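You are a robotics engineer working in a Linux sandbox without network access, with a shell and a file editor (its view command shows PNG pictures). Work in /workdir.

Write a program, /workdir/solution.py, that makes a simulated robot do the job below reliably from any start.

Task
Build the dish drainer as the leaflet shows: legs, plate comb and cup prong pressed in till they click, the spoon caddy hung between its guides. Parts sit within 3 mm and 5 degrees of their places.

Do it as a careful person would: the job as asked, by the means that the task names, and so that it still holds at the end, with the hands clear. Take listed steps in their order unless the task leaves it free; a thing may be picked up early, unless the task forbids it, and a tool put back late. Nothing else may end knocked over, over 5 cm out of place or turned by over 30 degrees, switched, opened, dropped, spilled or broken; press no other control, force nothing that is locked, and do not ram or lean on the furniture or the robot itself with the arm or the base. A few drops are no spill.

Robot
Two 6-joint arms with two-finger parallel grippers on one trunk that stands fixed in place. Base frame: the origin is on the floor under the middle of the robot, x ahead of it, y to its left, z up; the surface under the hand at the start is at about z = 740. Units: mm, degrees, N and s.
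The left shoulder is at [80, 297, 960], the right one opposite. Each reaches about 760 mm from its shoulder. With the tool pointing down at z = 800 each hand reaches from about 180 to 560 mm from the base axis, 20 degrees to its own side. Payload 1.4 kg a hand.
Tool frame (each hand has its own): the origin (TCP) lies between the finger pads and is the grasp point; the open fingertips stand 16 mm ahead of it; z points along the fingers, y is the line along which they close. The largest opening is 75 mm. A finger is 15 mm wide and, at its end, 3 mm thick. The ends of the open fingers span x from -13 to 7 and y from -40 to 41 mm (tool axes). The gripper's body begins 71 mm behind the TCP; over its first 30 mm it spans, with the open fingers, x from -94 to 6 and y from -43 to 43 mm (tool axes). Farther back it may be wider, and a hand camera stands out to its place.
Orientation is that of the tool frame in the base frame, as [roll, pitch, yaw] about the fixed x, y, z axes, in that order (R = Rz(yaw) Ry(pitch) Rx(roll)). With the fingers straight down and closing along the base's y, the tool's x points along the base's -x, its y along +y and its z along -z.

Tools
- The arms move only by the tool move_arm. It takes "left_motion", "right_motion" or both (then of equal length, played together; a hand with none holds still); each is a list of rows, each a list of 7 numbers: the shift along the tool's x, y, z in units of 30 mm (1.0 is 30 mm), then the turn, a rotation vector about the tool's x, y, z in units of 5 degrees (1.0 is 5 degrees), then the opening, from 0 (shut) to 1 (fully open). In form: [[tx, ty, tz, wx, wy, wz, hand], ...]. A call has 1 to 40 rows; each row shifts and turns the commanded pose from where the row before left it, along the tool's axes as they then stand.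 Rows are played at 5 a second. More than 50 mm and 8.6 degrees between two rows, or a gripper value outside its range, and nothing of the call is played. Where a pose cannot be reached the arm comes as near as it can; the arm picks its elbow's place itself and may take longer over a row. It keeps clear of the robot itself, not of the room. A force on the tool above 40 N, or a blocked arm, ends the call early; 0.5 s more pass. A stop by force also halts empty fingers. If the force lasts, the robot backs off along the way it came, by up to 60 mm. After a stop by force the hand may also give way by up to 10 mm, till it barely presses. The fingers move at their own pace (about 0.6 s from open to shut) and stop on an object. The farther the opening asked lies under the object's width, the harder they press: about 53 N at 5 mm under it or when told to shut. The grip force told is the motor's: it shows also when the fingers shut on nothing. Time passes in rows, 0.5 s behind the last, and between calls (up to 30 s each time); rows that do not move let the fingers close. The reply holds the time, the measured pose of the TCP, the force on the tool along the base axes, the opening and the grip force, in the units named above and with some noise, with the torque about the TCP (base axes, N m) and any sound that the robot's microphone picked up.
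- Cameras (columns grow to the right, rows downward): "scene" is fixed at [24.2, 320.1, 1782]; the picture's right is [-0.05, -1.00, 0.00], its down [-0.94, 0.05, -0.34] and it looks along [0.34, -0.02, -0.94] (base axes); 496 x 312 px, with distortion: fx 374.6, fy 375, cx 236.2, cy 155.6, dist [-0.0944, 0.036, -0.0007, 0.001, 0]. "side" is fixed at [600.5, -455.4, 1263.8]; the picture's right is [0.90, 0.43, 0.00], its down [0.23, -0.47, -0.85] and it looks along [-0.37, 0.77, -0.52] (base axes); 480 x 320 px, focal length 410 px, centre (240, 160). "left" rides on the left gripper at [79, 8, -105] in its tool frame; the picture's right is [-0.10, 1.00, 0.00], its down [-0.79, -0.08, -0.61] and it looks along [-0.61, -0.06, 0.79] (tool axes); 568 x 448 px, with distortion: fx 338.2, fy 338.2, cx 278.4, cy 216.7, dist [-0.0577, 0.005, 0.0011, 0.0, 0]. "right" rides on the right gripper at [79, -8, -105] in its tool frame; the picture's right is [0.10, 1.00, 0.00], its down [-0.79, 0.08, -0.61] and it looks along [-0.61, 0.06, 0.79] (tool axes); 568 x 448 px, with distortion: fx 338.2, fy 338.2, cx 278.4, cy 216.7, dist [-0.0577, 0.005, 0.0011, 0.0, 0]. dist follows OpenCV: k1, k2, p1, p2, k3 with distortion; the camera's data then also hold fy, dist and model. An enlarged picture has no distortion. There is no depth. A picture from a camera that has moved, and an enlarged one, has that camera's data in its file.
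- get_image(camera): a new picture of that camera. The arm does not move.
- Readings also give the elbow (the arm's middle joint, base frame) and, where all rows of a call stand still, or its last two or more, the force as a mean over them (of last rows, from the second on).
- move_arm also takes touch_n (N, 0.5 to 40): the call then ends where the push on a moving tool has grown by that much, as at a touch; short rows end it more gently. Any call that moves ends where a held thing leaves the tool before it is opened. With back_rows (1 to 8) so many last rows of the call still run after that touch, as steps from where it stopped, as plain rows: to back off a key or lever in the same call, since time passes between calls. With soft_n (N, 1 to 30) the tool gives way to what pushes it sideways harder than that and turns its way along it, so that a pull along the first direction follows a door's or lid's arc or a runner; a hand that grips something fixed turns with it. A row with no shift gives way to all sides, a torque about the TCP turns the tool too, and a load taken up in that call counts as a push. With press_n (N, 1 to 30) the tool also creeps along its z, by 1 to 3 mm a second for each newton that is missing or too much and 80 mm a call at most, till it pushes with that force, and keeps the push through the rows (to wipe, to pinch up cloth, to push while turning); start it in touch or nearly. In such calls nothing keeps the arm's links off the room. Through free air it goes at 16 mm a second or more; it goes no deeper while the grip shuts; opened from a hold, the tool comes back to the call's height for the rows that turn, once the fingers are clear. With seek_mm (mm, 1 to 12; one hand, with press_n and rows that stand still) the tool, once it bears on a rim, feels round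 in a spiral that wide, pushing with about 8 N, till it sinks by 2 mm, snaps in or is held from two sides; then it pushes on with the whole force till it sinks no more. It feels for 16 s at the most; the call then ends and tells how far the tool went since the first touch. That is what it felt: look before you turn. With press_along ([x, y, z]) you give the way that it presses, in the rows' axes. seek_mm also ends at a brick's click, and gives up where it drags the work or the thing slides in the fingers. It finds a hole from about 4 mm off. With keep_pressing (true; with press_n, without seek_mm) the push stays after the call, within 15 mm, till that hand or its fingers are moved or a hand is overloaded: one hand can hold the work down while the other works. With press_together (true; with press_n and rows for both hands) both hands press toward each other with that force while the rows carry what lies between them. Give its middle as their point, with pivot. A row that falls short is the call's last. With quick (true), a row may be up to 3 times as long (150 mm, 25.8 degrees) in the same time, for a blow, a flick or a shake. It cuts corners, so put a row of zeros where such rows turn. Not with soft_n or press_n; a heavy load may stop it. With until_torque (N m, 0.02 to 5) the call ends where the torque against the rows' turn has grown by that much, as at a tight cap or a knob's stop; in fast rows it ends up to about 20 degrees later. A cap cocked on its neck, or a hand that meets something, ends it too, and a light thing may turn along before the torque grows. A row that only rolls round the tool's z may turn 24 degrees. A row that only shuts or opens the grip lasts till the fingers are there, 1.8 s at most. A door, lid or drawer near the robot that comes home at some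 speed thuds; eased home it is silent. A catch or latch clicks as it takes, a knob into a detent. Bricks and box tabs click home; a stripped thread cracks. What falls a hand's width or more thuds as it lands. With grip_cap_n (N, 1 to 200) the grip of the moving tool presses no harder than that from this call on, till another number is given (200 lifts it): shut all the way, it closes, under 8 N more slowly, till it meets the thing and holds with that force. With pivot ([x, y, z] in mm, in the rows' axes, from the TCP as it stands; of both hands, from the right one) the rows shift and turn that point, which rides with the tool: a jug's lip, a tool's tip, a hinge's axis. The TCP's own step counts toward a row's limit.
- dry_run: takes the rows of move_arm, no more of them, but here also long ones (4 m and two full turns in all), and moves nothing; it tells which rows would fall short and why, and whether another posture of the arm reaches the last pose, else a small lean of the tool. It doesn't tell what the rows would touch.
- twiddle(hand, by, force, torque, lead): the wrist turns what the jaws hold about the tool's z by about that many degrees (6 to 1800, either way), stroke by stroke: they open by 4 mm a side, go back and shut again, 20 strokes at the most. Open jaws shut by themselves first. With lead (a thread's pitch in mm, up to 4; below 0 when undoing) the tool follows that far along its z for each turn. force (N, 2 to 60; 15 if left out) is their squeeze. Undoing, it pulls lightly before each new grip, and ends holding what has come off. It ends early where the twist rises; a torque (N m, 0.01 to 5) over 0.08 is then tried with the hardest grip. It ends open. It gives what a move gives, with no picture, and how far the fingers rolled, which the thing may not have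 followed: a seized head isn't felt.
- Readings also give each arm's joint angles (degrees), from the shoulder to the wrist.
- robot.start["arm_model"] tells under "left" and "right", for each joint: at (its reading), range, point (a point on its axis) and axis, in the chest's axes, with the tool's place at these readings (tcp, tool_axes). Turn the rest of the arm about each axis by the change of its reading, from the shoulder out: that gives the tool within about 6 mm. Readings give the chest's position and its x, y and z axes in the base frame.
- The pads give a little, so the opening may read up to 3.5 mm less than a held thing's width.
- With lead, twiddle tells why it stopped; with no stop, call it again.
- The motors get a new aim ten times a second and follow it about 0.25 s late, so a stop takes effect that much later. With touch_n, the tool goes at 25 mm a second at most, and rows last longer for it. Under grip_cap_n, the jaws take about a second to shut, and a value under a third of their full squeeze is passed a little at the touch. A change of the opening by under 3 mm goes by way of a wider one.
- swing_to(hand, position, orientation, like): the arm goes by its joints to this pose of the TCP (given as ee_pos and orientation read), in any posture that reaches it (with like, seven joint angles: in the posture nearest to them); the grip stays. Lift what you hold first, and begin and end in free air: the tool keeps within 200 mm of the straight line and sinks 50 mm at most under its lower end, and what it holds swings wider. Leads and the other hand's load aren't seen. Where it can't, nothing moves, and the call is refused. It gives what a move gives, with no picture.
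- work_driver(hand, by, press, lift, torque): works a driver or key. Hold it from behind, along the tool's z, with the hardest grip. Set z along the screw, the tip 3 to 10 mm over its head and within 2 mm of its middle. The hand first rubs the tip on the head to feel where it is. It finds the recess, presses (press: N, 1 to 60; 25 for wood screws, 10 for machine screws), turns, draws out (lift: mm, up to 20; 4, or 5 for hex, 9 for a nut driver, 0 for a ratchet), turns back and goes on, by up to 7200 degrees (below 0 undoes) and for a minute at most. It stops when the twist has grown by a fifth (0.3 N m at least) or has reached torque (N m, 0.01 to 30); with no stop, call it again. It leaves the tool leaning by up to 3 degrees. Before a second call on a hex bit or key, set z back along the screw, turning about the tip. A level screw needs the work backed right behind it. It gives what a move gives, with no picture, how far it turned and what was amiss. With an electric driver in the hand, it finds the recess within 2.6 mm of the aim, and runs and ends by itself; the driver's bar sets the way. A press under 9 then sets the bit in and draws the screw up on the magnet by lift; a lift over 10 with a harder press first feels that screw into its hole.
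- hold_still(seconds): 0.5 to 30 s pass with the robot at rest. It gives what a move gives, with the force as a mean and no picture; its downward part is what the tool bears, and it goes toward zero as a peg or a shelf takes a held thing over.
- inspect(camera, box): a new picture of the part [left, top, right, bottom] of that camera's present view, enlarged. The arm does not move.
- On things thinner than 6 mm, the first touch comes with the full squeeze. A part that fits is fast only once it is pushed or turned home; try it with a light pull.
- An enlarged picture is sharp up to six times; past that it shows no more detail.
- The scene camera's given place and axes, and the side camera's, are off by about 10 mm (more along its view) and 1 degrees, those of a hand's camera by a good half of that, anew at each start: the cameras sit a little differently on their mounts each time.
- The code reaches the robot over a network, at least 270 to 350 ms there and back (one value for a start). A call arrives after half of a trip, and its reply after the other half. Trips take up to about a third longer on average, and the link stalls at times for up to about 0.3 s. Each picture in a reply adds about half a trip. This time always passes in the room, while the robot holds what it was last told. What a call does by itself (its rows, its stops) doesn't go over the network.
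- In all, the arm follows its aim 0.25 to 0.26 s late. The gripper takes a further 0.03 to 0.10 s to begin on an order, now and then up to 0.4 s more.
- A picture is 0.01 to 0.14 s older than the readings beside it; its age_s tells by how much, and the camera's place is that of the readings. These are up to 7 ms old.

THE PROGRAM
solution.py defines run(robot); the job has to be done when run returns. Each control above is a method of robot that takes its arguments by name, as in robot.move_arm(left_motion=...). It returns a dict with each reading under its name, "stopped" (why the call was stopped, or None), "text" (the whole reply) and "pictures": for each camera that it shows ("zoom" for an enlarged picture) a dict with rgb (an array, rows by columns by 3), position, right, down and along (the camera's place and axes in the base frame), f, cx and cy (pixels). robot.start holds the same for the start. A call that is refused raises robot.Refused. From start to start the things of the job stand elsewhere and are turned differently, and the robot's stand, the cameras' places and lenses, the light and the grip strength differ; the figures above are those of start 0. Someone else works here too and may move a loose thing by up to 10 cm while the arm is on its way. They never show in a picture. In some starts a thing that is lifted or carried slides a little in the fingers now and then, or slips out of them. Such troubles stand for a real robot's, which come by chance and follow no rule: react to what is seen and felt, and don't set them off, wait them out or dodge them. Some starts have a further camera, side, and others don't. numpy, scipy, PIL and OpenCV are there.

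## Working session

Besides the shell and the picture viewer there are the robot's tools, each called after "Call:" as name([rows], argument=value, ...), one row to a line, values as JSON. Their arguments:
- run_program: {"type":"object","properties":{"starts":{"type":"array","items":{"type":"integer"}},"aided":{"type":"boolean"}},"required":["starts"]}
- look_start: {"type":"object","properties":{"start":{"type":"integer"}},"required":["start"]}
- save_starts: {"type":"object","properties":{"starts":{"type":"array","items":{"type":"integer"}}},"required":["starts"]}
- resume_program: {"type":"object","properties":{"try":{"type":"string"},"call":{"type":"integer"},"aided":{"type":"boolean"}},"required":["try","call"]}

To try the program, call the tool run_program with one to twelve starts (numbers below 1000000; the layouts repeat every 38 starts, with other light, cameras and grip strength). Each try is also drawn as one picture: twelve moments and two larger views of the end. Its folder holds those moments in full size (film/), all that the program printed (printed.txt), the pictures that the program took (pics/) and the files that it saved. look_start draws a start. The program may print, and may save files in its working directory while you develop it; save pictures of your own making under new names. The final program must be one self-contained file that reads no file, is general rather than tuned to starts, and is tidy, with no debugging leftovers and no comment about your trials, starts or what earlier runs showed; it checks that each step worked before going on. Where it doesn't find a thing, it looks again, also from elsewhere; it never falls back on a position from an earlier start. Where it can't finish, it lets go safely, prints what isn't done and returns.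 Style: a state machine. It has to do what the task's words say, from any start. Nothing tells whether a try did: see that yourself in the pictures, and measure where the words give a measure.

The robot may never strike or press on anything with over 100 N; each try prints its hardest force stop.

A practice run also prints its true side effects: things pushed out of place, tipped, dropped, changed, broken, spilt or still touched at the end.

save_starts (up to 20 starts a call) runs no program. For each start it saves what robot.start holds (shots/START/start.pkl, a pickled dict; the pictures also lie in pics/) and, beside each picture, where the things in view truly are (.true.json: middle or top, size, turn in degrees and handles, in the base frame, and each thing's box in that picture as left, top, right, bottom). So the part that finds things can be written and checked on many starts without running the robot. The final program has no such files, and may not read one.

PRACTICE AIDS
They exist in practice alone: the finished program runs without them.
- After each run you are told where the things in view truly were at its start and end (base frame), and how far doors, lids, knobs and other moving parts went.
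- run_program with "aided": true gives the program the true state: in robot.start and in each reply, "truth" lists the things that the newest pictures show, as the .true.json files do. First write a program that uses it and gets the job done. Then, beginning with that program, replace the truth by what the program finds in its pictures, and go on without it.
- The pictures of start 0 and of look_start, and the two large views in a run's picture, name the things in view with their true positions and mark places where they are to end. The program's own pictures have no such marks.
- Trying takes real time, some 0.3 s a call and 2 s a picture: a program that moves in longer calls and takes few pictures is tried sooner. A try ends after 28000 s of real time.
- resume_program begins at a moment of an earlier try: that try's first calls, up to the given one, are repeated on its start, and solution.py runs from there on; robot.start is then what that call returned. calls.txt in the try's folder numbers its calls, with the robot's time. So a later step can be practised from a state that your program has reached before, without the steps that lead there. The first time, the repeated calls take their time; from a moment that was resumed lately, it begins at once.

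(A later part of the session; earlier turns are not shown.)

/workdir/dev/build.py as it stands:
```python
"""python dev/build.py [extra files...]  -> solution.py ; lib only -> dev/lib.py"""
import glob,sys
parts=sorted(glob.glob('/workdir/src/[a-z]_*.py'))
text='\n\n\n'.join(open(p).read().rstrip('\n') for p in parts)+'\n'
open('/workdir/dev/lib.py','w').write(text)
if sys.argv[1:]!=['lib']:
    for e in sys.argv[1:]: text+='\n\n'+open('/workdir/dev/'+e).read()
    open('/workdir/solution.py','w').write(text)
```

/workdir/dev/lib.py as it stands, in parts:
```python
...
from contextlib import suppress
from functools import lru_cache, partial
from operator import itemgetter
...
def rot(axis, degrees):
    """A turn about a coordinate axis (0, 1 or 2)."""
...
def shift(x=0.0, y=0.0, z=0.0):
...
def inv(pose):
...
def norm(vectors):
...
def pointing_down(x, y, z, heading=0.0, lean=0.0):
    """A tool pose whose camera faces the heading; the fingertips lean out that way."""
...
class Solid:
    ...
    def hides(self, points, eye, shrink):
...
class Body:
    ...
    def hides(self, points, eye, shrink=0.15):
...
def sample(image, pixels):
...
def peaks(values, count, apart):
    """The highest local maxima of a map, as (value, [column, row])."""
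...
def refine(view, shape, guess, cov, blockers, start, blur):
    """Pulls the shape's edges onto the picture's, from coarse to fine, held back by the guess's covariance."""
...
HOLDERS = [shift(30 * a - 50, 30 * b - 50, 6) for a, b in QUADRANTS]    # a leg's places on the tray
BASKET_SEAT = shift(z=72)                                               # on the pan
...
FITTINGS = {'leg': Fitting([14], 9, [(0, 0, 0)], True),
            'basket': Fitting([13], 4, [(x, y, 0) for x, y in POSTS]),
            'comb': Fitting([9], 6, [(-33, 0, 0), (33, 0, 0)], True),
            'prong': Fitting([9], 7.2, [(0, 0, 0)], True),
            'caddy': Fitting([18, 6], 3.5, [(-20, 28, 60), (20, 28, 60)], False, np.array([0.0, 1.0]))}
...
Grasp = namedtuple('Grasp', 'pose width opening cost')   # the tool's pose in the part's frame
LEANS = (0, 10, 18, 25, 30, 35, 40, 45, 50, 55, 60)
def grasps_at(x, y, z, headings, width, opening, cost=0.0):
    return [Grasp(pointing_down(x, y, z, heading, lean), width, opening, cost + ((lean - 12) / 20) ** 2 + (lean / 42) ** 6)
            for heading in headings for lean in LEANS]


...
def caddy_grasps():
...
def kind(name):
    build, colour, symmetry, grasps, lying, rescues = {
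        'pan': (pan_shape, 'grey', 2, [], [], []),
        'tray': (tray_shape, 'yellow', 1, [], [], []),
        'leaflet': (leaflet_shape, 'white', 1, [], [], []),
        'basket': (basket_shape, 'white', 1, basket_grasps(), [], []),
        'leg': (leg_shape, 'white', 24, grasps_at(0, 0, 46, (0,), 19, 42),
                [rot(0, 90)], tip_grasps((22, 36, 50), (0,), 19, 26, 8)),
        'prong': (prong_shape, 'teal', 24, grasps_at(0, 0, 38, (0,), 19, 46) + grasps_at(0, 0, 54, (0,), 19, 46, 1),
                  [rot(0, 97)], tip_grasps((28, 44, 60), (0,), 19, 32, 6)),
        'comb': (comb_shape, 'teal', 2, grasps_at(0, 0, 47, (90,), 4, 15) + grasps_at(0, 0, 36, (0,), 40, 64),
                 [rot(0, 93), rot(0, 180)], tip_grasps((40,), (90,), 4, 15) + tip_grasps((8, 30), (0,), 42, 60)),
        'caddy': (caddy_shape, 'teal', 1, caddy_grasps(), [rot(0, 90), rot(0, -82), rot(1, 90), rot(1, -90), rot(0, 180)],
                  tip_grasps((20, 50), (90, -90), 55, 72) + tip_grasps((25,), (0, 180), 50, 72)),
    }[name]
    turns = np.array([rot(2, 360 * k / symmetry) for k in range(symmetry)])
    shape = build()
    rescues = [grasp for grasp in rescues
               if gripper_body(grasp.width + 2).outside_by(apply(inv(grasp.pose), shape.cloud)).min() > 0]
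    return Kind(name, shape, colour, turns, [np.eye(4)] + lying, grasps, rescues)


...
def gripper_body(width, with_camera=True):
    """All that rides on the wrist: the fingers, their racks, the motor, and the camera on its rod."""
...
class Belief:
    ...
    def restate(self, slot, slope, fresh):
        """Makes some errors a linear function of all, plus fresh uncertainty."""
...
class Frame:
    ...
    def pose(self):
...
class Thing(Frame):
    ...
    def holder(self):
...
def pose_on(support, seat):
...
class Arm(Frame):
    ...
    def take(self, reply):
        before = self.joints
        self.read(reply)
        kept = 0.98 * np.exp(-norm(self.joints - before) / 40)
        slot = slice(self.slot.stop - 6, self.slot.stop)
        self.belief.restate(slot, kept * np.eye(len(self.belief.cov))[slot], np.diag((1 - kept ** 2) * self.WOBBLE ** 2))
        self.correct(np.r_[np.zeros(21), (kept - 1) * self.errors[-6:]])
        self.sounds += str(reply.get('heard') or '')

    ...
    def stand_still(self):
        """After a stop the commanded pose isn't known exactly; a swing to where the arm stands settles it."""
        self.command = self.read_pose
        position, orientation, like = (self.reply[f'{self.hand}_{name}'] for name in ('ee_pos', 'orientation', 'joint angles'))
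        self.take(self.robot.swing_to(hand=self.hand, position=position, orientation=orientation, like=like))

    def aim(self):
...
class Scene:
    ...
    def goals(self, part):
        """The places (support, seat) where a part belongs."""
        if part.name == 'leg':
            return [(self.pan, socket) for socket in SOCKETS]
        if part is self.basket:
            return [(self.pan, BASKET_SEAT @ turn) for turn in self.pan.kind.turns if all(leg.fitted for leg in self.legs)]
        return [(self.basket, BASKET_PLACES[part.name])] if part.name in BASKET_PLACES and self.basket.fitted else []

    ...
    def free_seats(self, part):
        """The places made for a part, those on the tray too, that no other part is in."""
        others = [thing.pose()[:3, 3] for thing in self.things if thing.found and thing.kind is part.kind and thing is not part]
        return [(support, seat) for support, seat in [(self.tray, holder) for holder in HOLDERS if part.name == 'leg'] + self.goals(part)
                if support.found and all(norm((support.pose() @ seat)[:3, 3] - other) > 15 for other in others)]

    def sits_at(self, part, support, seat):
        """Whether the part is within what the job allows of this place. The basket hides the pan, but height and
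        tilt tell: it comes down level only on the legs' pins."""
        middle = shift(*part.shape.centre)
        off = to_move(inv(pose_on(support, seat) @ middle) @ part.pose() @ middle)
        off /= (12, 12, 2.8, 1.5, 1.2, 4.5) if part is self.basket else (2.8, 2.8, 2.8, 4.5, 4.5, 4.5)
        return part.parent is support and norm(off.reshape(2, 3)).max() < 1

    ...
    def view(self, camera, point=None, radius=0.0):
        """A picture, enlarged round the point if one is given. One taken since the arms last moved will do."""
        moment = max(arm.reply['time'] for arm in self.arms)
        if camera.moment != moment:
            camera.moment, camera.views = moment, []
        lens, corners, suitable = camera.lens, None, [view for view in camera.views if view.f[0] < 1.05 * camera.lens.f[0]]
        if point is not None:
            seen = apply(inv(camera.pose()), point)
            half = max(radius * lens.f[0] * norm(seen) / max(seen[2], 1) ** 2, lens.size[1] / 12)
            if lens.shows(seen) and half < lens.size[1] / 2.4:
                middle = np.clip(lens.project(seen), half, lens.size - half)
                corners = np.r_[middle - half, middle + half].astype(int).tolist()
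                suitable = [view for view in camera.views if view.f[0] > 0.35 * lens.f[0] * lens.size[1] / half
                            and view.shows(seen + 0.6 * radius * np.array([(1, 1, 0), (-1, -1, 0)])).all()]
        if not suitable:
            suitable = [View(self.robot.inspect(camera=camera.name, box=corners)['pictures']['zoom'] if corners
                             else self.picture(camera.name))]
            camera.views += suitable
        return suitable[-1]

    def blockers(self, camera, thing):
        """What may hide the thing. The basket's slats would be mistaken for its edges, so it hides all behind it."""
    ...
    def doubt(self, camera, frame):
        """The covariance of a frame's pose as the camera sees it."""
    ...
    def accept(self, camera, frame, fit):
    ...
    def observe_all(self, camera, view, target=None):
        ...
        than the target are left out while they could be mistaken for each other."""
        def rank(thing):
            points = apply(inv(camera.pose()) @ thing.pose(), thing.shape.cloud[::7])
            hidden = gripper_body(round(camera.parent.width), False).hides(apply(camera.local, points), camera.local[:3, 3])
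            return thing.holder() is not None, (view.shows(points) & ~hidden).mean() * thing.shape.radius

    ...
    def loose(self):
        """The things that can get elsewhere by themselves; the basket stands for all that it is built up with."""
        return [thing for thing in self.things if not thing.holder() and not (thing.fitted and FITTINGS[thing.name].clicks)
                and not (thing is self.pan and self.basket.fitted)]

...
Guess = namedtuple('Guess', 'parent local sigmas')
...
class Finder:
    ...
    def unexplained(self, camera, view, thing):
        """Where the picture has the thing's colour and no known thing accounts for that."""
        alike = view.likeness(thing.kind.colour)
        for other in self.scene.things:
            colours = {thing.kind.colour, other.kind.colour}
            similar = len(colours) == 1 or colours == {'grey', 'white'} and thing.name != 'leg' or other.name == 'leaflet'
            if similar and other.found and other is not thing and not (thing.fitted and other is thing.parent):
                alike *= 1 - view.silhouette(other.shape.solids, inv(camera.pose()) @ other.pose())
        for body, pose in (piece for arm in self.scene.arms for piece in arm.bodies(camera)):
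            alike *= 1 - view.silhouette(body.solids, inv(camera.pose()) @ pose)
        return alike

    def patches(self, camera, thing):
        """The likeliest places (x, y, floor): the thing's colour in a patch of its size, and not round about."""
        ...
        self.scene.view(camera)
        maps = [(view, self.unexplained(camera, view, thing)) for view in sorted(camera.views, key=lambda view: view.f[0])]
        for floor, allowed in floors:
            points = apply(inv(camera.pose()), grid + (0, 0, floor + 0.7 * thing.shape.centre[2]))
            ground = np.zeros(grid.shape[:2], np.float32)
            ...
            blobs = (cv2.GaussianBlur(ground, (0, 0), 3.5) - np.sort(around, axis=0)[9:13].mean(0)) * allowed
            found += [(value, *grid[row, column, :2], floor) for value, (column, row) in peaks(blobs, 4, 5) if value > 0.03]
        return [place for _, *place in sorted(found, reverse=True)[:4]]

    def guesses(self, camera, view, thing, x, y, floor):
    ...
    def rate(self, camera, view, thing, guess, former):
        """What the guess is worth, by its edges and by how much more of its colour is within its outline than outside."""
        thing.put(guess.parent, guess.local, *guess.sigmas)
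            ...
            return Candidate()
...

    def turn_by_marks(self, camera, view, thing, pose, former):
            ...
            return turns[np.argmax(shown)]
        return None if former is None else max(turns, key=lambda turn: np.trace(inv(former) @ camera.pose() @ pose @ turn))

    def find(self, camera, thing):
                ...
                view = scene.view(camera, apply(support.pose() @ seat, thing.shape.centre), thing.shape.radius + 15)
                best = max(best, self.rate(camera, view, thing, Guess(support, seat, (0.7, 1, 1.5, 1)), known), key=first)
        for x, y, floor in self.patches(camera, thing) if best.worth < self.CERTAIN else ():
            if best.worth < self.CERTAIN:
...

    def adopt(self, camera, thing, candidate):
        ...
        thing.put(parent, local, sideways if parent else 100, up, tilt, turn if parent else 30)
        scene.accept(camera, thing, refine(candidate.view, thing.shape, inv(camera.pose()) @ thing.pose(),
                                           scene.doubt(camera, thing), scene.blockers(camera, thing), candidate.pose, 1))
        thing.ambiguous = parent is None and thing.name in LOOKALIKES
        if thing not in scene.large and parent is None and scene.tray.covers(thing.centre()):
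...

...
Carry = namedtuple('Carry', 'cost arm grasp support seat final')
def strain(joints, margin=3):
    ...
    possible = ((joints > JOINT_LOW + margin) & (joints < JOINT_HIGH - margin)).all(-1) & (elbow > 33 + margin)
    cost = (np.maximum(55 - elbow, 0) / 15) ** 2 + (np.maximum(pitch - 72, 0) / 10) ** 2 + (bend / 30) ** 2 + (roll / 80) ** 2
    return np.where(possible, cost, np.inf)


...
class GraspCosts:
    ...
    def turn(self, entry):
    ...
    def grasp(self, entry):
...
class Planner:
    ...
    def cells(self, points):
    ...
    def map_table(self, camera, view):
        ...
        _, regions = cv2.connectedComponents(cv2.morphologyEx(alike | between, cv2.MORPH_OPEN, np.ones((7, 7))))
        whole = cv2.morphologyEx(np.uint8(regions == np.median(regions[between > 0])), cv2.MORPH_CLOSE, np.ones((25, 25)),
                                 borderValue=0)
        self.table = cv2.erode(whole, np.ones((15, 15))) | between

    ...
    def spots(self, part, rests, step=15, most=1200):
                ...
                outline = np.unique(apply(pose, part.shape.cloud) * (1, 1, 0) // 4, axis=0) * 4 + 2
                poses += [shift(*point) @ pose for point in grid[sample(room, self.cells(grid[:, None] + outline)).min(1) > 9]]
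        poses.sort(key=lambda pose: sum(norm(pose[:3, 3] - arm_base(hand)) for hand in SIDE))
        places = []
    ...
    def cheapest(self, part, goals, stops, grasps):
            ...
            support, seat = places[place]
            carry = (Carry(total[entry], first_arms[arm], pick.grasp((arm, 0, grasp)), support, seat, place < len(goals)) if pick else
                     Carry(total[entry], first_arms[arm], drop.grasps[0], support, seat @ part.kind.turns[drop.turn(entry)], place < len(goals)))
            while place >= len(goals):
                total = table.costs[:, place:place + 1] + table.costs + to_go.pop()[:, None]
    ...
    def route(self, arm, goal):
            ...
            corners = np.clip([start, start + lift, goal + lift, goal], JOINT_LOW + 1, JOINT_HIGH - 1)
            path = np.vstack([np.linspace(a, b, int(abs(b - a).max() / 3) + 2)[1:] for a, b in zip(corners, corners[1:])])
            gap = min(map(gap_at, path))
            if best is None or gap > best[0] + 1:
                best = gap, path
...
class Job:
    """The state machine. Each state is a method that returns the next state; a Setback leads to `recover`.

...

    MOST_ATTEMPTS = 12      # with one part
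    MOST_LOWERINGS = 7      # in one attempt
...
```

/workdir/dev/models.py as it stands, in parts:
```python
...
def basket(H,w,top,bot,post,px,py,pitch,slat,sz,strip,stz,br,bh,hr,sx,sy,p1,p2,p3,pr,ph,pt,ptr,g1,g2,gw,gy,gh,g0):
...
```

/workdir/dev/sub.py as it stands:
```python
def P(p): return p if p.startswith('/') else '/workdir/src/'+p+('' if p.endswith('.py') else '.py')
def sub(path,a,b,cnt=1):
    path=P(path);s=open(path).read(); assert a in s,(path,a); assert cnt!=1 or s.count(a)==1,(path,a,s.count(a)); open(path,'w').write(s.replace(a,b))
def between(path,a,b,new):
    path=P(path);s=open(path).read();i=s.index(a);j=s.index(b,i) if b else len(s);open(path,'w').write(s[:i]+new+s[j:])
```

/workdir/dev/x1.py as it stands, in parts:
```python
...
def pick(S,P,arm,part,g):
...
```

```bash
cd /workdir/dev; cp -r ../src /tmp/src_bak_024; cat > e_.py <<'E'
from sub import *
sub('a_geometry','lru_cache, partial','lru_cache')
sub('d_parts','''    return [Grasp(pointing_down(x, y, z, heading, lean), width, opening, cost + ((lean - 12) / 20) ** 2 + (lean / 42) ** 6)
            for heading in headings for lean in LEANS]''','''    return [Grasp(pointing_down(x, y, z, heading, lean), width, opening,
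                  cost + ((lean - 12) / 20) ** 2 + (lean / 42) ** 6) for heading in headings for lean in LEANS]''')
sub('d_parts','''caddy_grasps(), [rot(0, 90), rot(0, -82), rot(1, 90), rot(1, -90), rot(0, 180)],
''','''caddy_grasps(),
                  [rot(0, 90), rot(0, -82), rot(1, 90), rot(1, -90), rot(0, 180)],
''')
sub('f_arm','''        self.belief.restate(slot, kept * np.eye(len(self.belief.cov))[slot], np.diag((1 - kept ** 2) * self.WOBBLE ** 2))
''','''        fresh = np.diag((1 - kept ** 2) * self.WOBBLE ** 2)
        self.belief.restate(slot, kept * np.eye(len(self.belief.cov))[slot], fresh)
''')
sub('f_arm','''        position, orientation, like = (self.reply[f'{self.hand}_{name}'] for name in ('ee_pos', 'orientation', 'joint angles'))
''','''        position, orientation, like = (self.reply[f'{self.hand}_{name}']
                                       for name in ('ee_pos', 'orientation', 'joint angles'))
''')
sub('g_scene','''        if part is self.basket:
            return [(self.pan, BASKET_SEAT @ turn) for turn in self.pan.kind.turns if all(leg.fitted for leg in self.legs)]
''','''        if part is self.basket and all(leg.fitted for leg in self.legs):
            return [(self.pan, BASKET_SEAT @ turn) for turn in self.pan.kind.turns]
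''')
between('g_scene','        others = [thing.pose()','\n    def sits_at','''        seats = [(self.tray, holder) for holder in HOLDERS if part.name == 'leg'] + self.goals(part)
        others = [thing.pose()[:3, 3] for thing in self.things
                  if thing.found and thing.kind is part.kind and thing is not part]
        return [(support, seat) for support, seat in seats
                if support.found and all(norm(pose_on(support, seat)[:3, 3] - other) > 15 for other in others)]
''')
sub('g_scene','''        lens, corners, suitable = camera.lens, None, [view for view in camera.views if view.f[0] < 1.05 * camera.lens.f[0]]
''','''        lens, corners = camera.lens, None
        suitable = [view for view in camera.views if view.f[0] < 1.05 * lens.f[0]]
''')
sub('g_scene','''        def rank(thing):
''','''        gripper = gripper_body(round(camera.parent.width), False)

        def rank(thing):
''')
sub('g_scene','hidden = gripper_body(round(camera.parent.width), False).hides(','hidden = gripper.hides(')
sub('g_scene','''        return [thing for thing in self.things if not thing.holder() and not (thing.fitted and FITTINGS[thing.name].clicks)
                and not (thing is self.pan and self.basket.fitted)]''','''        return [thing for thing in self.things if not (
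            thing.holder() or thing.fitted and FITTINGS[thing.name].clicks or thing is self.pan and self.basket.fitted)]''')
sub('h_find','''            similar = len(colours) == 1 or colours == {'grey', 'white'} and thing.name != 'leg' or other.name == 'leaflet'
''','''            similar = (len(colours) == 1 or other.name == 'leaflet'
                       or colours == {'grey', 'white'} and thing.name != 'leg')
''')
sub('h_find','''        maps = [(view, self.unexplained(camera, view, thing)) for view in sorted(camera.views, key=lambda view: view.f[0])]
''','''        maps = [(view, self.unexplained(camera, view, thing))
                for view in sorted(camera.views, key=lambda view: view.f[0])]
''')
sub('h_find','''            found += [(value, *grid[row, column, :2], floor) for value, (column, row) in peaks(blobs, 4, 5) if value > 0.03]
''','''            found += [(value, *grid[row, column, :2], floor)
                      for value, (column, row) in peaks(blobs, 4, 5) if value > 0.03]
''')
sub('h_find','"""What the guess is worth, by its edges and by how much more of its colour is within its outline than outside."""','"""What the guess is worth, by its edges and by how much more of its colour is inside them than outside."""')
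sub('h_find','''        return None if former is None else max(turns, key=lambda turn: np.trace(inv(former) @ camera.pose() @ pose @ turn))
''','''        if former is None:
            return None
        return max(turns, key=lambda turn: np.trace(inv(former) @ camera.pose() @ pose @ turn))
''')
sub('h_find','''                best = max(best, self.rate(camera, view, thing, Guess(support, seat, (0.7, 1, 1.5, 1)), known), key=first)
''','''                seated = Guess(support, seat, (0.7, 1, 1.5, 1))
                best = max(best, self.rate(camera, view, thing, seated, known), key=first)
''')
sub('h_find','''        scene.accept(camera, thing, refine(candidate.view, thing.shape, inv(camera.pose()) @ thing.pose(),
                                           scene.doubt(camera, thing), scene.blockers(camera, thing), candidate.pose, 1))
''','''        fit = refine(candidate.view, thing.shape, inv(camera.pose()) @ thing.pose(), scene.doubt(camera, thing),
                     scene.blockers(camera, thing), candidate.pose, 1)
        scene.accept(camera, thing, fit)
''')
sub('i_plan','''    cost = (np.maximum(55 - elbow, 0) / 15) ** 2 + (np.maximum(pitch - 72, 0) / 10) ** 2 + (bend / 30) ** 2 + (roll / 80) ** 2
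''','''    cost = ((np.maximum(55 - elbow, 0) / 15) ** 2 + (np.maximum(pitch - 72, 0) / 10) ** 2
            + (bend / 30) ** 2 + (roll / 80) ** 2)
''')
sub('i_plan','''        whole = cv2.morphologyEx(np.uint8(regions == np.median(regions[between > 0])), cv2.MORPH_CLOSE, np.ones((25, 25)),
                                 borderValue=0)
''','''        joined = np.uint8(regions == np.median(regions[between > 0]))
        whole = cv2.morphologyEx(joined, cv2.MORPH_CLOSE, np.ones((25, 25)), borderValue=0)
''')
sub('i_plan','''                poses += [shift(*point) @ pose for point in grid[sample(room, self.cells(grid[:, None] + outline)).min(1) > 9]]
''','''                fits = sample(room, self.cells(grid[:, None] + outline)).min(1) > 9
                poses += [shift(*point) @ pose for point in grid[fits]]
''')
between('i_plan','            carry = (Carry(','            while place >= len','''            if pick:
                hold = pick.grasp((arm, 0, grasp))
            else:
                hold, seat = drop.grasps[0], seat @ part.kind.turns[drop.turn(entry)]
            carry = Carry(total[entry], first_arms[arm], hold, support, seat, place < len(goals))
''')
sub('i_plan','''            path = np.vstack([np.linspace(a, b, int(abs(b - a).max() / 3) + 2)[1:] for a, b in zip(corners, corners[1:])])
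''','''            path = np.vstack([np.linspace(a, b, int(abs(b - a).max() / 3) + 2)[1:]
                              for a, b in zip(corners, corners[1:])])
''')
between('j_job','    """The state machine.','    MOST_ATTEMPTS','''    """The state machine. Each state is a method that returns the next state.

    In all:          survey -> search -> calibrate -> examine -> choose -> ... -> survey -> ... -> choose -> finish
    To fit a part:   choose -> approach -> grip -> carry -> seat [-> press [-> pull]] -> release -> choose
    To hand it on:   choose -> approach -> grip -> carry -> set_down -> release -> choose
    After a Setback: recover [-> lay_down -> recover] -> survey -> search -> examine -> choose
    """

''')
E
python e_.py; python build.py dbg.py; awk 'length>120{print FILENAME":"FNR": "$0}' ../src/*.py; cat t_plan.py | head -40; timeout 500 python t_plan.py | tail -12
```

```text
import sys,time
from fake import *
def setup(s):
    S=Scene(Fake(start(s),{}))
    for t in truth(s):
        n=t['name'].split()[-1];th=next((x for x in S.things if x.name==n and not x.found),None)
        if th and n!='leg': th.put(None,shift(*t['centre'][:2],t['foot_top_z'][0])@rot(2,t['yaw'])@shift(y=-4*(n=='caddy')),1,1,1,1)
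    for l,h in zip(S.legs,HOLDERS): l.put(S.tray,h,1,1,1,1)
    if not S.leaflet.found: S.leaflet.put(None,shift(S.pan.pose()[0,3]+275,S.pan.pose()[1,3],740)@rot(2,-90),1,1,1,1)
    P=Planner(S)
    if all(t.found for t in S.things): P.map_table(S.overhead,S.overhead.lens);return S,P
def go(S,P,part,goals,c=None):
    o=part.name[:3]
    for i in range(5):
        c=c or P.next_carry(part,goals)
        if c is None: return o+' NONE!!'
        o+=' %s%.0f/%d'%(c.arm.hand[0],c.cost,c.grasp.width);part.put(c.support,c.seat,1,1,1,1)
        if c.final: part.fitted=True;return o
        o+='@%s'%(c.support.name if c.support else 'table');c=None
if __name__=='__main__':
  for s in map(int,sys.argv[1:]) if sys.argv[1:] else range(38):
    r=setup(s)
    if not r: print(s,'incomplete');continue
    S,P=r;t=time.time();out=[]
    for g in sorted(S.goals(S.legs[0]),key=lambda g:-norm(pose_on(*g)[:3,3]-arm_base('right'))):
        leg=min([l for l in S.legs if not l.fitted],key=lambda l:norm(l.centre()-arm_base('left')));out.append(go(S,P,leg,[g]))
    for part in [S.basket]+S.inserts:
        if S.goals(part): out.append(go(S,P,part,S.goals(part)))
    print(s,', '.join(out),'%.0fs'%(time.time()-t))
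26 leg l0/19, leg l0/19, leg l0/19, leg r0/19, bas l2/3, com l6/40, pro r2/19, cad r5/2 0s
27 leg l2/19, leg l1/19, leg l1/19, leg l2/19, bas l1/3, com l13/40, pro r10/19@table l0/19, cad r10/55@table l1/55 2s
28 leg l0/19, leg l2/19, leg r0/19, leg r0/19, bas l6/3, com r16/4@table l2/4, pro r0/19, cad r3/2 1s
29 leg l0/19, leg l2/19, leg l1/19, leg r0/19, bas l0/3, com r6/4, pro r6/19, cad r2/55 0s
30 leg l0/19, leg l0/19, leg l0/19, leg r1/19, bas l1/3, com l8/4, pro r8/19@table l0/19, cad l6/55 2s
31 leg l2/19, leg l3/19, leg l2/19, leg r0/19, bas l3/3, com r10/4, pro r10/19@tray l2/19, cad r14/55 3s
32 leg l0/19, leg l1/19, leg l0/19, leg r0/19, bas l0/3, com l9/40, pro r2/19, cad r10/55@table l2/55 1s
33 leg l0/19, leg l0/19, leg l0/19, leg r0/19, bas l0/3, com l11/4, pro r2/19, cad r10/55@table l2/55 1s
34 leg l0/19, leg l1/19, leg r2/19, leg r0/19, bas l1/3, com r8/4, pro r11/19, cad r4/2 0s
35 leg l2/19, leg l3/19, leg l3/19, leg r1/19, bas l1/3, com r12/4@table l0/40, pro r9/19@table l1/19, cad r6/55 3s
36 leg l0/19, leg l0/19, leg l1/19, leg r0/19, bas l2/3, com r10/4, pro r8/19@table l0/19, cad r9/55@table l1/55 5s
37 leg l1/19, leg l2/19, leg l2/19, leg r2/19, bas l2/3, com r15/4@table l0/40, pro r11/19@table l0/19, cad r11/55@table l1/55 3s
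```

Call:
run_program(starts=[93,94,95,96,97,98,99,100,101,102,103,104], aided=true)

```text
start 93: the program ran to its end; ended at 748 s after 721 calls; force stops 0; side effects: none; picture: runs/025_start93/film.png
truly, at the start (base frame, mm): drainer drip pan middle [367.0, 231.0, 751.0], turned -174.0 degrees; drainer basket middle [391.0, 596.0, 772.0], turned 128.0 degrees; spoon caddy middle [335.0, -133.0, 782.0], turned -93.0 degrees; drainer leg middle [309.0, 18.0, 784.0], turned 87.0 degrees; drainer leg middle [306.0, -42.0, 784.0], turned 87.0 degrees; drainer leg middle [369.0, 15.0, 784.0], turned 87.0 degrees; drainer leg middle [366.0, -45.0, 784.0], turned 87.0 degrees; plate comb middle [457.0, -25.0, 771.0], turned -93.0 degrees; cup prong middle [466.0, -160.0, 787.0], turned 166.0 degrees; yellow parts tray middle [385.0, -66.0, 750.0], turned -93.0 degrees; drainer leaflet middle [666.0, 325.0, 873.0], turned -89.0 degrees
truly, at the end (base frame, mm): drainer drip pan middle [368.0, 230.0, 751.0], turned -174.0 degrees; drainer basket middle [369.0, 231.0, 844.0], turned 6.0 degrees; spoon caddy middle [442.0, 127.0, 835.0], turned 6.0 degrees; drainer leg middle [475.0, 313.0, 787.0], turned 156.0 degrees; drainer leg middle [246.0, 287.0, 787.0], turned -174.0 degrees; drainer leg middle [491.0, 174.0, 787.0], turned 112.0 degrees; drainer leg middle [262.0, 148.0, 787.0], turned 142.0 degrees; plate comb middle [319.0, 225.0, 844.0], turned 7.0 degrees; cup prong middle [444.0, 239.0, 860.0], turned -157.0 degrees
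The dish drainer is built.
 leg:l(0)*12 leg:l(1)*12 leg:l(1)*12 leg:l(1)*12 bas:l(-0) com:l(0)*4 pro:l(6)*12 cad:l(14)(0) | wall 744 cpu 71

start 94: the program ran to its end; ended at 1050 s after 982 calls; force stops 0; side effects: none; picture: runs/025_start94/film.png
truly, at the start (base frame, mm): drainer drip pan middle [533.0, 177.0, 751.0], turned 171.0 degrees; drainer basket middle [557.0, 577.0, 772.0], turned 104.0 degrees; spoon caddy middle [522.0, -274.0, 782.0], turned 15.0 degrees; drainer leg middle [478.0, -113.0, 784.0], turned 94.0 degrees; drainer leg middle [482.0, -173.0, 784.0], turned 94.0 degrees; drainer leg middle [538.0, -109.0, 784.0], turned 94.0 degrees; drainer leg middle [542.0, -169.0, 784.0], turned 94.0 degrees; plate comb middle [630.0, -138.0, 771.0], turned -86.0 degrees; cup prong middle [623.0, -248.0, 787.0], turned -141.0 degrees; yellow parts tray middle [563.0, -187.0, 750.0], turned -86.0 degrees
truly, at the end (base frame, mm): drainer drip pan middle [544.0, 173.0, 751.0], turned 171.0 degrees; drainer basket middle [544.0, 173.0, 844.0], turned -9.0 degrees; spoon caddy middle [586.0, 54.0, 835.0], turned -9.0 degrees; drainer leg middle [669.0, 223.0, 787.0], turned 125.0 degrees; drainer leg middle [442.0, 261.0, 787.0], turned 140.0 degrees; drainer leg middle [646.0, 85.0, 787.0], turned 110.0 degrees; drainer leg middle [419.0, 123.0, 787.0], turned 126.0 degrees; plate comb middle [495.0, 182.0, 844.0], turned -9.0 degrees; cup prong middle [618.0, 161.0, 860.0], turned -91.0 degrees
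approach: the basket is not where it was
The dish drainer is built.
 leg:l(1)*12 leg:l(1)*8 leg:l(2)*12 leg:r(3)*12 bas:l! bas:l(3) com:r_ com:l(0)*4 pro:r_ pro:l(5)*12 cad:r_ cad:l(13)(6)(15)(1) | wall 946 cpu 85

start 95: the program ran to its end; ended at 698 s after 683 calls; force stops 0; side effects: none; picture: runs/025_start95/film.png
truly, at the start (base frame, mm): drainer drip pan middle [486.0, 262.0, 751.0], turned -172.0 degrees; drainer basket middle [492.0, 586.0, 772.0], turned -119.0 degrees; spoon caddy middle [439.0, -99.0, 782.0], turned -112.0 degrees; drainer leg middle [423.0, 31.0, 784.0], turned 89.0 degrees; drainer leg middle [422.0, -29.0, 784.0], turned 89.0 degrees; drainer leg middle [483.0, 30.0, 784.0], turned 89.0 degrees; drainer leg middle [482.0, -30.0, 784.0], turned 89.0 degrees; plate comb middle [572.0, -7.0, 771.0], turned -91.0 degrees; cup prong middle [561.0, -112.0, 787.0], turned 65.0 degrees; yellow parts tray middle [501.0, -50.0, 750.0], turned -91.0 degrees; drainer leaflet middle [764.0, 223.0, 873.0], turned -88.0 degrees
truly, at the end (base frame, mm): drainer drip pan middle [487.0, 262.0, 751.0], turned -172.0 degrees; drainer basket middle [487.0, 262.0, 844.0], turned -172.0 degrees; spoon caddy middle [414.0, 364.0, 835.0], turned -172.0 degrees; drainer leg middle [591.0, 347.0, 787.0], turned 113.0 degrees; drainer leg middle [610.0, 208.0, 787.0], turned 142.0 degrees; drainer leg middle [364.0, 316.0, 787.0], turned 113.0 degrees; drainer leg middle [382.0, 177.0, 787.0], turned 98.0 degrees; plate comb middle [537.0, 268.0, 844.0], turned -172.0 degrees; cup prong middle [413.0, 251.0, 860.0], turned 87.0 degrees
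The dish drainer is built.
 leg:l(1)*8 leg:l(2)*8 leg:l(2)*12 leg:l(1)*12 bas:l(1) com:l(0)*4 pro:l(6)*12 cad:l(15)(1) | wall 702 cpu 67

start 96: the program ran to its end; ended at 776 s after 776 calls; force stops 0; side effects: none; picture: runs/025_start96/film.png
truly, at the start (base frame, mm): drainer drip pan middle [412.0, 269.0, 751.0], turned -93.0 degrees; drainer basket middle [360.0, 621.0, 772.0], turned 62.0 degrees; spoon caddy middle [342.0, -118.0, 782.0], turned -90.0 degrees; drainer leg middle [307.0, 32.0, 784.0], turned 90.0 degrees; drainer leg middle [308.0, -28.0, 784.0], turned 90.0 degrees; drainer leg middle [367.0, 32.0, 784.0], turned 90.0 degrees; drainer leg middle [368.0, -28.0, 784.0], turned 90.0 degrees; plate comb middle [457.0, -3.0, 771.0], turned -90.0 degrees; cup prong middle [458.0, -123.0, 787.0], turned 90.0 degrees; yellow parts tray middle [388.0, -48.0, 750.0], turned -90.0 degrees; drainer leaflet middle [682.0, 234.0, 873.0], turned -102.0 degrees
truly, at the end (base frame, mm): drainer drip pan middle [412.0, 269.0, 751.0], turned -94.0 degrees; drainer basket middle [412.0, 269.0, 844.0], turned -93.0 degrees; spoon caddy middle [297.0, 216.0, 835.0], turned -93.0 degrees; drainer leg middle [489.0, 379.0, 787.0], turned 161.0 degrees; drainer leg middle [474.0, 150.0, 787.0], turned 131.0 degrees; drainer leg middle [349.0, 388.0, 787.0], turned 176.0 degrees; drainer leg middle [335.0, 159.0, 787.0], turned 101.0 degrees; plate comb middle [415.0, 319.0, 844.0], turned -94.0 degrees; cup prong middle [408.0, 194.0, 861.0], turned 118.0 degrees
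approach: the comb is not where it was
The dish drainer is built.
 leg:l(13)(-0)*12 leg:l(12)(0)*12 leg:l(1)*12 leg:l(1)*12 bas:l(1) com:l! com:l(-0)*4 pro:l(6)*15 cad:l(14)(1) | wall 778 cpu 79

start 97: the program ran to its end; ended at 853 s after 767 calls; force stops 0; side effects: none; picture: runs/025_start97/film.png
truly, at the start (base frame, mm): drainer drip pan middle [406.0, 261.0, 751.0], turned 103.0 degrees; drainer basket middle [449.0, 654.0, 772.0], turned -159.0 degrees; spoon caddy middle [403.0, -166.0, 782.0], turned -98.0 degrees; drainer leg middle [391.0, -12.0, 784.0], turned 82.0 degrees; drainer leg middle [383.0, -72.0, 784.0], turned 82.0 degrees; drainer leg middle [451.0, -21.0, 784.0], turned 82.0 degrees; drainer leg middle [442.0, -80.0, 784.0], turned 82.0 degrees; plate comb middle [535.0, -69.0, 771.0], turned -98.0 degrees; cup prong middle [502.0, -194.0, 787.0], turned 2.0 degrees; yellow parts tray middle [459.0, -103.0, 750.0], turned -98.0 degrees
truly, at the end (base frame, mm): drainer drip pan middle [407.0, 261.0, 751.0], turned 103.0 degrees; drainer basket middle [408.0, 260.0, 844.0], turned 103.0 degrees; spoon caddy middle [502.0, 345.0, 835.0], turned 103.0 degrees; drainer leg middle [449.0, 389.0, 787.0], turned 119.0 degrees; drainer leg middle [313.0, 357.0, 787.0], turned 179.0 degrees; drainer leg middle [502.0, 165.0, 787.0], turned 104.0 degrees; drainer leg middle [366.0, 133.0, 787.0], turned 103.0 degrees; plate comb middle [419.0, 212.0, 844.0], turned -76.0 degrees; cup prong middle [390.0, 333.0, 860.0], turned 0.0 degrees
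The dish drainer is built.
 leg:l(1)*12 leg:l(1)*12 leg:l(1)*12 leg:r(13)(2)*12 bas:l(1) com:l(0)*4 pro:l(6)*15 cad:r_ cad:l(15)(0) | wall 808 cpu 77

start 98: the program ran to its end; ended at 1013 s after 879 calls; force stops 0; side effects: none; picture: runs/025_start98/film.png
truly, at the start (base frame, mm): drainer drip pan middle [371.0, 229.0, 751.0], turned 168.0 degrees; drainer basket middle [367.0, 569.0, 772.0], turned 157.0 degrees; spoon caddy middle [374.0, -227.0, 782.0], turned -36.0 degrees; drainer leg middle [314.0, -101.0, 784.0], turned 95.0 degrees; drainer leg middle [319.0, -161.0, 784.0], turned 95.0 degrees; drainer leg middle [374.0, -96.0, 784.0], turned 95.0 degrees; drainer leg middle [379.0, -156.0, 784.0], turned 95.0 degrees; plate comb middle [466.0, -123.0, 771.0], turned -85.0 degrees; cup prong middle [483.0, -224.0, 787.0], turned -121.0 degrees; yellow parts tray middle [400.0, -174.0, 750.0], turned -85.0 degrees; drainer leaflet middle [681.0, 172.0, 873.0], turned -88.0 degrees
truly, at the end (base frame, mm): drainer drip pan middle [370.0, 230.0, 751.0], turned 167.0 degrees; drainer basket middle [370.0, 230.0, 844.0], turned 168.0 degrees; spoon caddy middle [336.0, 352.0, 835.0], turned 168.0 degrees; drainer leg middle [497.0, 274.0, 787.0], turned 152.0 degrees; drainer leg middle [467.0, 137.0, 787.0], turned 122.0 degrees; drainer leg middle [272.0, 324.0, 787.0], turned 63.0 degrees; drainer leg middle [242.0, 187.0, 787.0], turned 137.0 degrees; plate comb middle [419.0, 219.0, 844.0], turned -12.0 degrees; cup prong middle [297.0, 246.0, 860.0], turned -58.0 degrees
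approach: the caddy is not where it was
The dish drainer is built.
 leg:l(1)*8 leg:l(1)(0) leg:l(1)*8 leg:r leg:l(1)*15 bas:l(1) com:l(0)*4 pro:r(5)*12 cad:r_ cad:l! cad:l(15)(-1) | wall 923 cpu 86

start 99: the program ran to its end; ended at 879 s after 781 calls; force stops 0; side effects: none; picture: runs/025_start99/film.png
truly, at the start (base frame, mm): drainer drip pan middle [436.0, 112.0, 751.0], turned -21.0 degrees; drainer basket middle [403.0, 429.0, 772.0], turned 157.0 degrees; spoon caddy middle [411.0, -239.0, 782.0], turned 90.0 degrees; drainer leg middle [375.0, -103.0, 784.0], turned 88.0 degrees; drainer leg middle [372.0, -163.0, 784.0], turned 88.0 degrees; drainer leg middle [435.0, -106.0, 784.0], turned 88.0 degrees; drainer leg middle [432.0, -165.0, 784.0], turned 88.0 degrees; plate comb middle [523.0, -144.0, 771.0], turned -92.0 degrees; cup prong middle [518.0, -264.0, 787.0], turned 88.0 degrees; yellow parts tray middle [451.0, -186.0, 750.0], turned -92.0 degrees
truly, at the end (base frame, mm): drainer drip pan middle [437.0, 112.0, 751.0], turned -20.0 degrees; drainer basket middle [437.0, 112.0, 844.0], turned 160.0 degrees; spoon caddy middle [420.0, 237.0, 835.0], turned 160.0 degrees; drainer leg middle [569.0, 138.0, 787.0], turned 115.0 degrees; drainer leg middle [520.0, 7.0, 787.0], turned 99.0 degrees; drainer leg middle [354.0, 218.0, 787.0], turned 99.0 degrees; drainer leg middle [305.0, 87.0, 787.0], turned 99.0 degrees; plate comb middle [484.0, 95.0, 844.0], turned -20.0 degrees; cup prong middle [367.0, 138.0, 860.0], turned 142.0 degrees
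The dish drainer is built.
 leg:l(1)*12 leg:l(0)*12 leg:r(1)*12 leg:r(1)*12 bas:l(0) com:r(0)*4 pro:r(6)*12 cad:r_ cad:l(15)(0) | wall 826 cpu 80

start 100: the program ran to its end; ended at 959 s after 928 calls; force stops 0; side effects: none; picture: runs/025_start100/film.png
truly, at the start (base frame, mm): drainer drip pan middle [510.0, 93.0, 751.0], turned -1.0 degrees; drainer basket middle [512.0, 410.0, 772.0], turned 114.0 degrees; spoon caddy middle [519.0, -292.0, 782.0], turned 101.0 degrees; drainer leg middle [481.0, -155.0, 784.0], turned 91.0 degrees; drainer leg middle [483.0, -215.0, 784.0], turned 91.0 degrees; drainer leg middle [541.0, -153.0, 784.0], turned 91.0 degrees; drainer leg middle [543.0, -213.0, 784.0], turned 91.0 degrees; plate comb middle [632.0, -186.0, 771.0], turned -89.0 degrees; cup prong middle [635.0, -306.0, 787.0], turned 91.0 degrees; yellow parts tray middle [563.0, -233.0, 750.0], turned -89.0 degrees
truly, at the end (base frame, mm): drainer drip pan middle [520.0, 97.0, 751.0], turned -1.0 degrees; drainer basket middle [519.0, 97.0, 844.0], turned -1.0 degrees; spoon caddy middle [577.0, -15.0, 835.0], turned -1.0 degrees; drainer leg middle [636.0, 164.0, 787.0], turned 119.0 degrees; drainer leg middle [406.0, 169.0, 787.0], turned 135.0 degrees; drainer leg middle [633.0, 24.0, 787.0], turned 104.0 degrees; drainer leg middle [403.0, 29.0, 787.0], turned 134.0 degrees; plate comb middle [469.0, 98.0, 844.0], turned -1.0 degrees; cup prong middle [594.0, 95.0, 860.0], turned 179.0 degrees
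The dish drainer is built.
 leg:l(-0)*12 leg:r(1)*8 leg:r(2)*8 leg:r(1)*12 bas:l(1) com:r(-0)*4 pro:r_ pro:l(4)*12 cad:r_ cad:r(15)(7)(15)(7)(15)(0) | wall 916 cpu 82

start 101: the program ran to its end; ended at 970 s after 901 calls; force stops 0; side effects: none; picture: runs/025_start101/film.png
truly, at the start (base frame, mm): drainer drip pan middle [521.0, 324.0, 751.0], turned 74.0 degrees; drainer basket middle [501.0, 631.0, 772.0], turned -7.0 degrees; spoon caddy middle [468.0, -175.0, 782.0], turned -24.0 degrees; drainer leg middle [447.0, -22.0, 784.0], turned 91.0 degrees; drainer leg middle [449.0, -82.0, 784.0], turned 91.0 degrees; drainer leg middle [507.0, -20.0, 784.0], turned 91.0 degrees; drainer leg middle [509.0, -80.0, 784.0], turned 91.0 degrees; plate comb middle [598.0, -54.0, 771.0], turned -89.0 degrees; cup prong middle [600.0, -174.0, 787.0], turned 91.0 degrees; yellow parts tray middle [529.0, -100.0, 750.0], turned -89.0 degrees
truly, at the end (base frame, mm): drainer drip pan middle [523.0, 324.0, 751.0], turned 74.0 degrees; drainer basket middle [524.0, 324.0, 844.0], turned -106.0 degrees; spoon caddy middle [400.0, 296.0, 835.0], turned -106.0 degrees; drainer leg middle [622.0, 415.0, 787.0], turned 149.0 degrees; drainer leg middle [487.0, 454.0, 787.0], turned 149.0 degrees; drainer leg middle [559.0, 194.0, 787.0], turned 104.0 degrees; drainer leg middle [424.0, 233.0, 787.0], turned 119.0 degrees; plate comb middle [537.0, 372.0, 844.0], turned -106.0 degrees; cup prong middle [503.0, 252.0, 860.0], turned 152.0 degrees
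The dish drainer is built.
 leg:l(14)(13)(2)*8 leg:l(2)*12 leg:l(1)*12 leg:l(1)*12 bas:l(1) com:l(0)*4 pro:r_ pro:l(5)*12 cad:r_ cad:l(14)(0) | wall 886 cpu 83

start 102: the program ran to its end; ended at 787 s after 696 calls; force stops 0; side effects: none; picture: runs/025_start102/film.png
truly, at the start (base frame, mm): drainer drip pan middle [408.0, 247.0, 751.0], turned 74.0 degrees; drainer basket middle [450.0, 616.0, 772.0], turned -42.0 degrees; spoon caddy middle [405.0, -222.0, 782.0], turned -89.0 degrees; drainer leg middle [368.0, -72.0, 784.0], turned 91.0 degrees; drainer leg middle [369.0, -132.0, 784.0], turned 91.0 degrees; drainer leg middle [428.0, -71.0, 784.0], turned 91.0 degrees; drainer leg middle [429.0, -131.0, 784.0], turned 91.0 degrees; plate comb middle [521.0, -85.0, 771.0], turned -72.0 degrees; cup prong middle [509.0, -209.0, 787.0], turned 163.0 degrees; yellow parts tray middle [449.0, -151.0, 750.0], turned -89.0 degrees; drainer leaflet middle [699.0, 219.0, 873.0], turned -89.0 degrees
truly, at the end (base frame, mm): drainer drip pan middle [408.0, 248.0, 751.0], turned 74.0 degrees; drainer basket middle [409.0, 248.0, 844.0], turned -106.0 degrees; spoon caddy middle [286.0, 222.0, 835.0], turned -106.0 degrees; drainer leg middle [507.0, 339.0, 787.0], turned 163.0 degrees; drainer leg middle [444.0, 118.0, 787.0], turned 118.0 degrees; drainer leg middle [372.0, 378.0, 787.0], turned 149.0 degrees; drainer leg middle [309.0, 156.0, 787.0], turned 135.0 degrees; plate comb middle [422.0, 296.0, 844.0], turned 74.0 degrees; cup prong middle [388.0, 176.0, 860.0], turned 178.0 degrees
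The dish drainer is built.
 leg:l(0)*12 leg:l(1)*12 leg:l(1)*12 leg:r(2)*12 bas:l(1) com:l(0)*4 pro:r(6)*12 cad:r(15)(1) | wall 770 cpu 75

start 103: the program ran to its end; ended at 1073 s after 922 calls; force stops 0; side effects: none; picture: runs/025_start103/film.png
truly, at the start (base frame, mm): drainer drip pan middle [538.0, 300.0, 751.0], turned 168.0 degrees; drainer basket middle [548.0, 655.0, 772.0], turned -114.0 degrees; spoon caddy middle [519.0, -202.0, 782.0], turned -71.0 degrees; drainer leg middle [438.0, -71.0, 784.0], turned 109.0 degrees; drainer leg middle [457.0, -128.0, 784.0], turned 109.0 degrees; drainer leg middle [495.0, -52.0, 784.0], turned 109.0 degrees; drainer leg middle [514.0, -109.0, 784.0], turned 109.0 degrees; plate comb middle [603.0, -68.0, 771.0], turned -72.0 degrees; cup prong middle [630.0, -170.0, 787.0], turned 109.0 degrees; yellow parts tray middle [540.0, -121.0, 750.0], turned -71.0 degrees
truly, at the end (base frame, mm): drainer drip pan middle [551.0, 302.0, 751.0], turned 169.0 degrees; drainer basket middle [550.0, 301.0, 844.0], turned 169.0 degrees; spoon caddy middle [514.0, 422.0, 835.0], turned 169.0 degrees; drainer leg middle [677.0, 347.0, 787.0], turned 153.0 degrees; drainer leg middle [650.0, 210.0, 787.0], turned 154.0 degrees; drainer leg middle [452.0, 393.0, 787.0], turned 153.0 degrees; drainer leg middle [424.0, 256.0, 787.0], turned 138.0 degrees; plate comb middle [599.0, 291.0, 844.0], turned -12.0 degrees; cup prong middle [477.0, 316.0, 860.0], turned 174.0 degrees
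approach: the caddy is not where it was
The dish drainer is built.
 leg:l(1)*8 leg:l(2)*12 leg:l(1)*12 leg:l(1)*12 bas:l(0) com:r_ com:l(-0)*4 pro:r_ pro:l(5)*12 cad:r_ cad:l! cad:l(15)(-0) | wall 950 cpu 90

start 104: the program ran to its end; ended at 884 s after 791 calls; force stops 0; side effects: none; picture: runs/025_start104/film.png
truly, at the start (base frame, mm): drainer drip pan middle [412.0, 170.0, 751.0], turned 78.0 degrees; drainer basket middle [632.0, 499.0, 772.0], turned -77.0 degrees; spoon caddy middle [460.0, -258.0, 782.0], turned -83.0 degrees; drainer leg middle [407.0, -114.0, 784.0], turned 97.0 degrees; drainer leg middle [415.0, -173.0, 784.0], turned 97.0 degrees; drainer leg middle [467.0, -106.0, 784.0], turned 97.0 degrees; drainer leg middle [475.0, -166.0, 784.0], turned 97.0 degrees; plate comb middle [561.0, -130.0, 771.0], turned -83.0 degrees; cup prong middle [576.0, -249.0, 787.0], turned 97.0 degrees; yellow parts tray middle [497.0, -183.0, 750.0], turned -83.0 degrees
truly, at the end (base frame, mm): drainer drip pan middle [416.0, 169.0, 751.0], turned 77.0 degrees; drainer basket middle [416.0, 169.0, 844.0], turned -103.0 degrees; spoon caddy middle [294.0, 135.0, 835.0], turned -103.0 degrees; drainer leg middle [509.0, 266.0, 787.0], turned 137.0 degrees; drainer leg middle [459.0, 42.0, 787.0], turned 123.0 degrees; drainer leg middle [373.0, 297.0, 787.0], turned -163.0 degrees; drainer leg middle [322.0, 73.0, 787.0], turned 138.0 degrees; plate comb middle [427.0, 218.0, 844.0], turned 77.0 degrees; cup prong middle [399.0, 96.0, 860.0], turned 144.0 degrees
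The dish drainer is built.
 leg:l(0)*12 leg:l(1)*12 leg:r(1)*12 leg:r(2)*12 bas:l(1) com:r_ com:l(-1)*4 pro:r(6)*12 cad:r(15)(2) | wall 846 cpu 81
```

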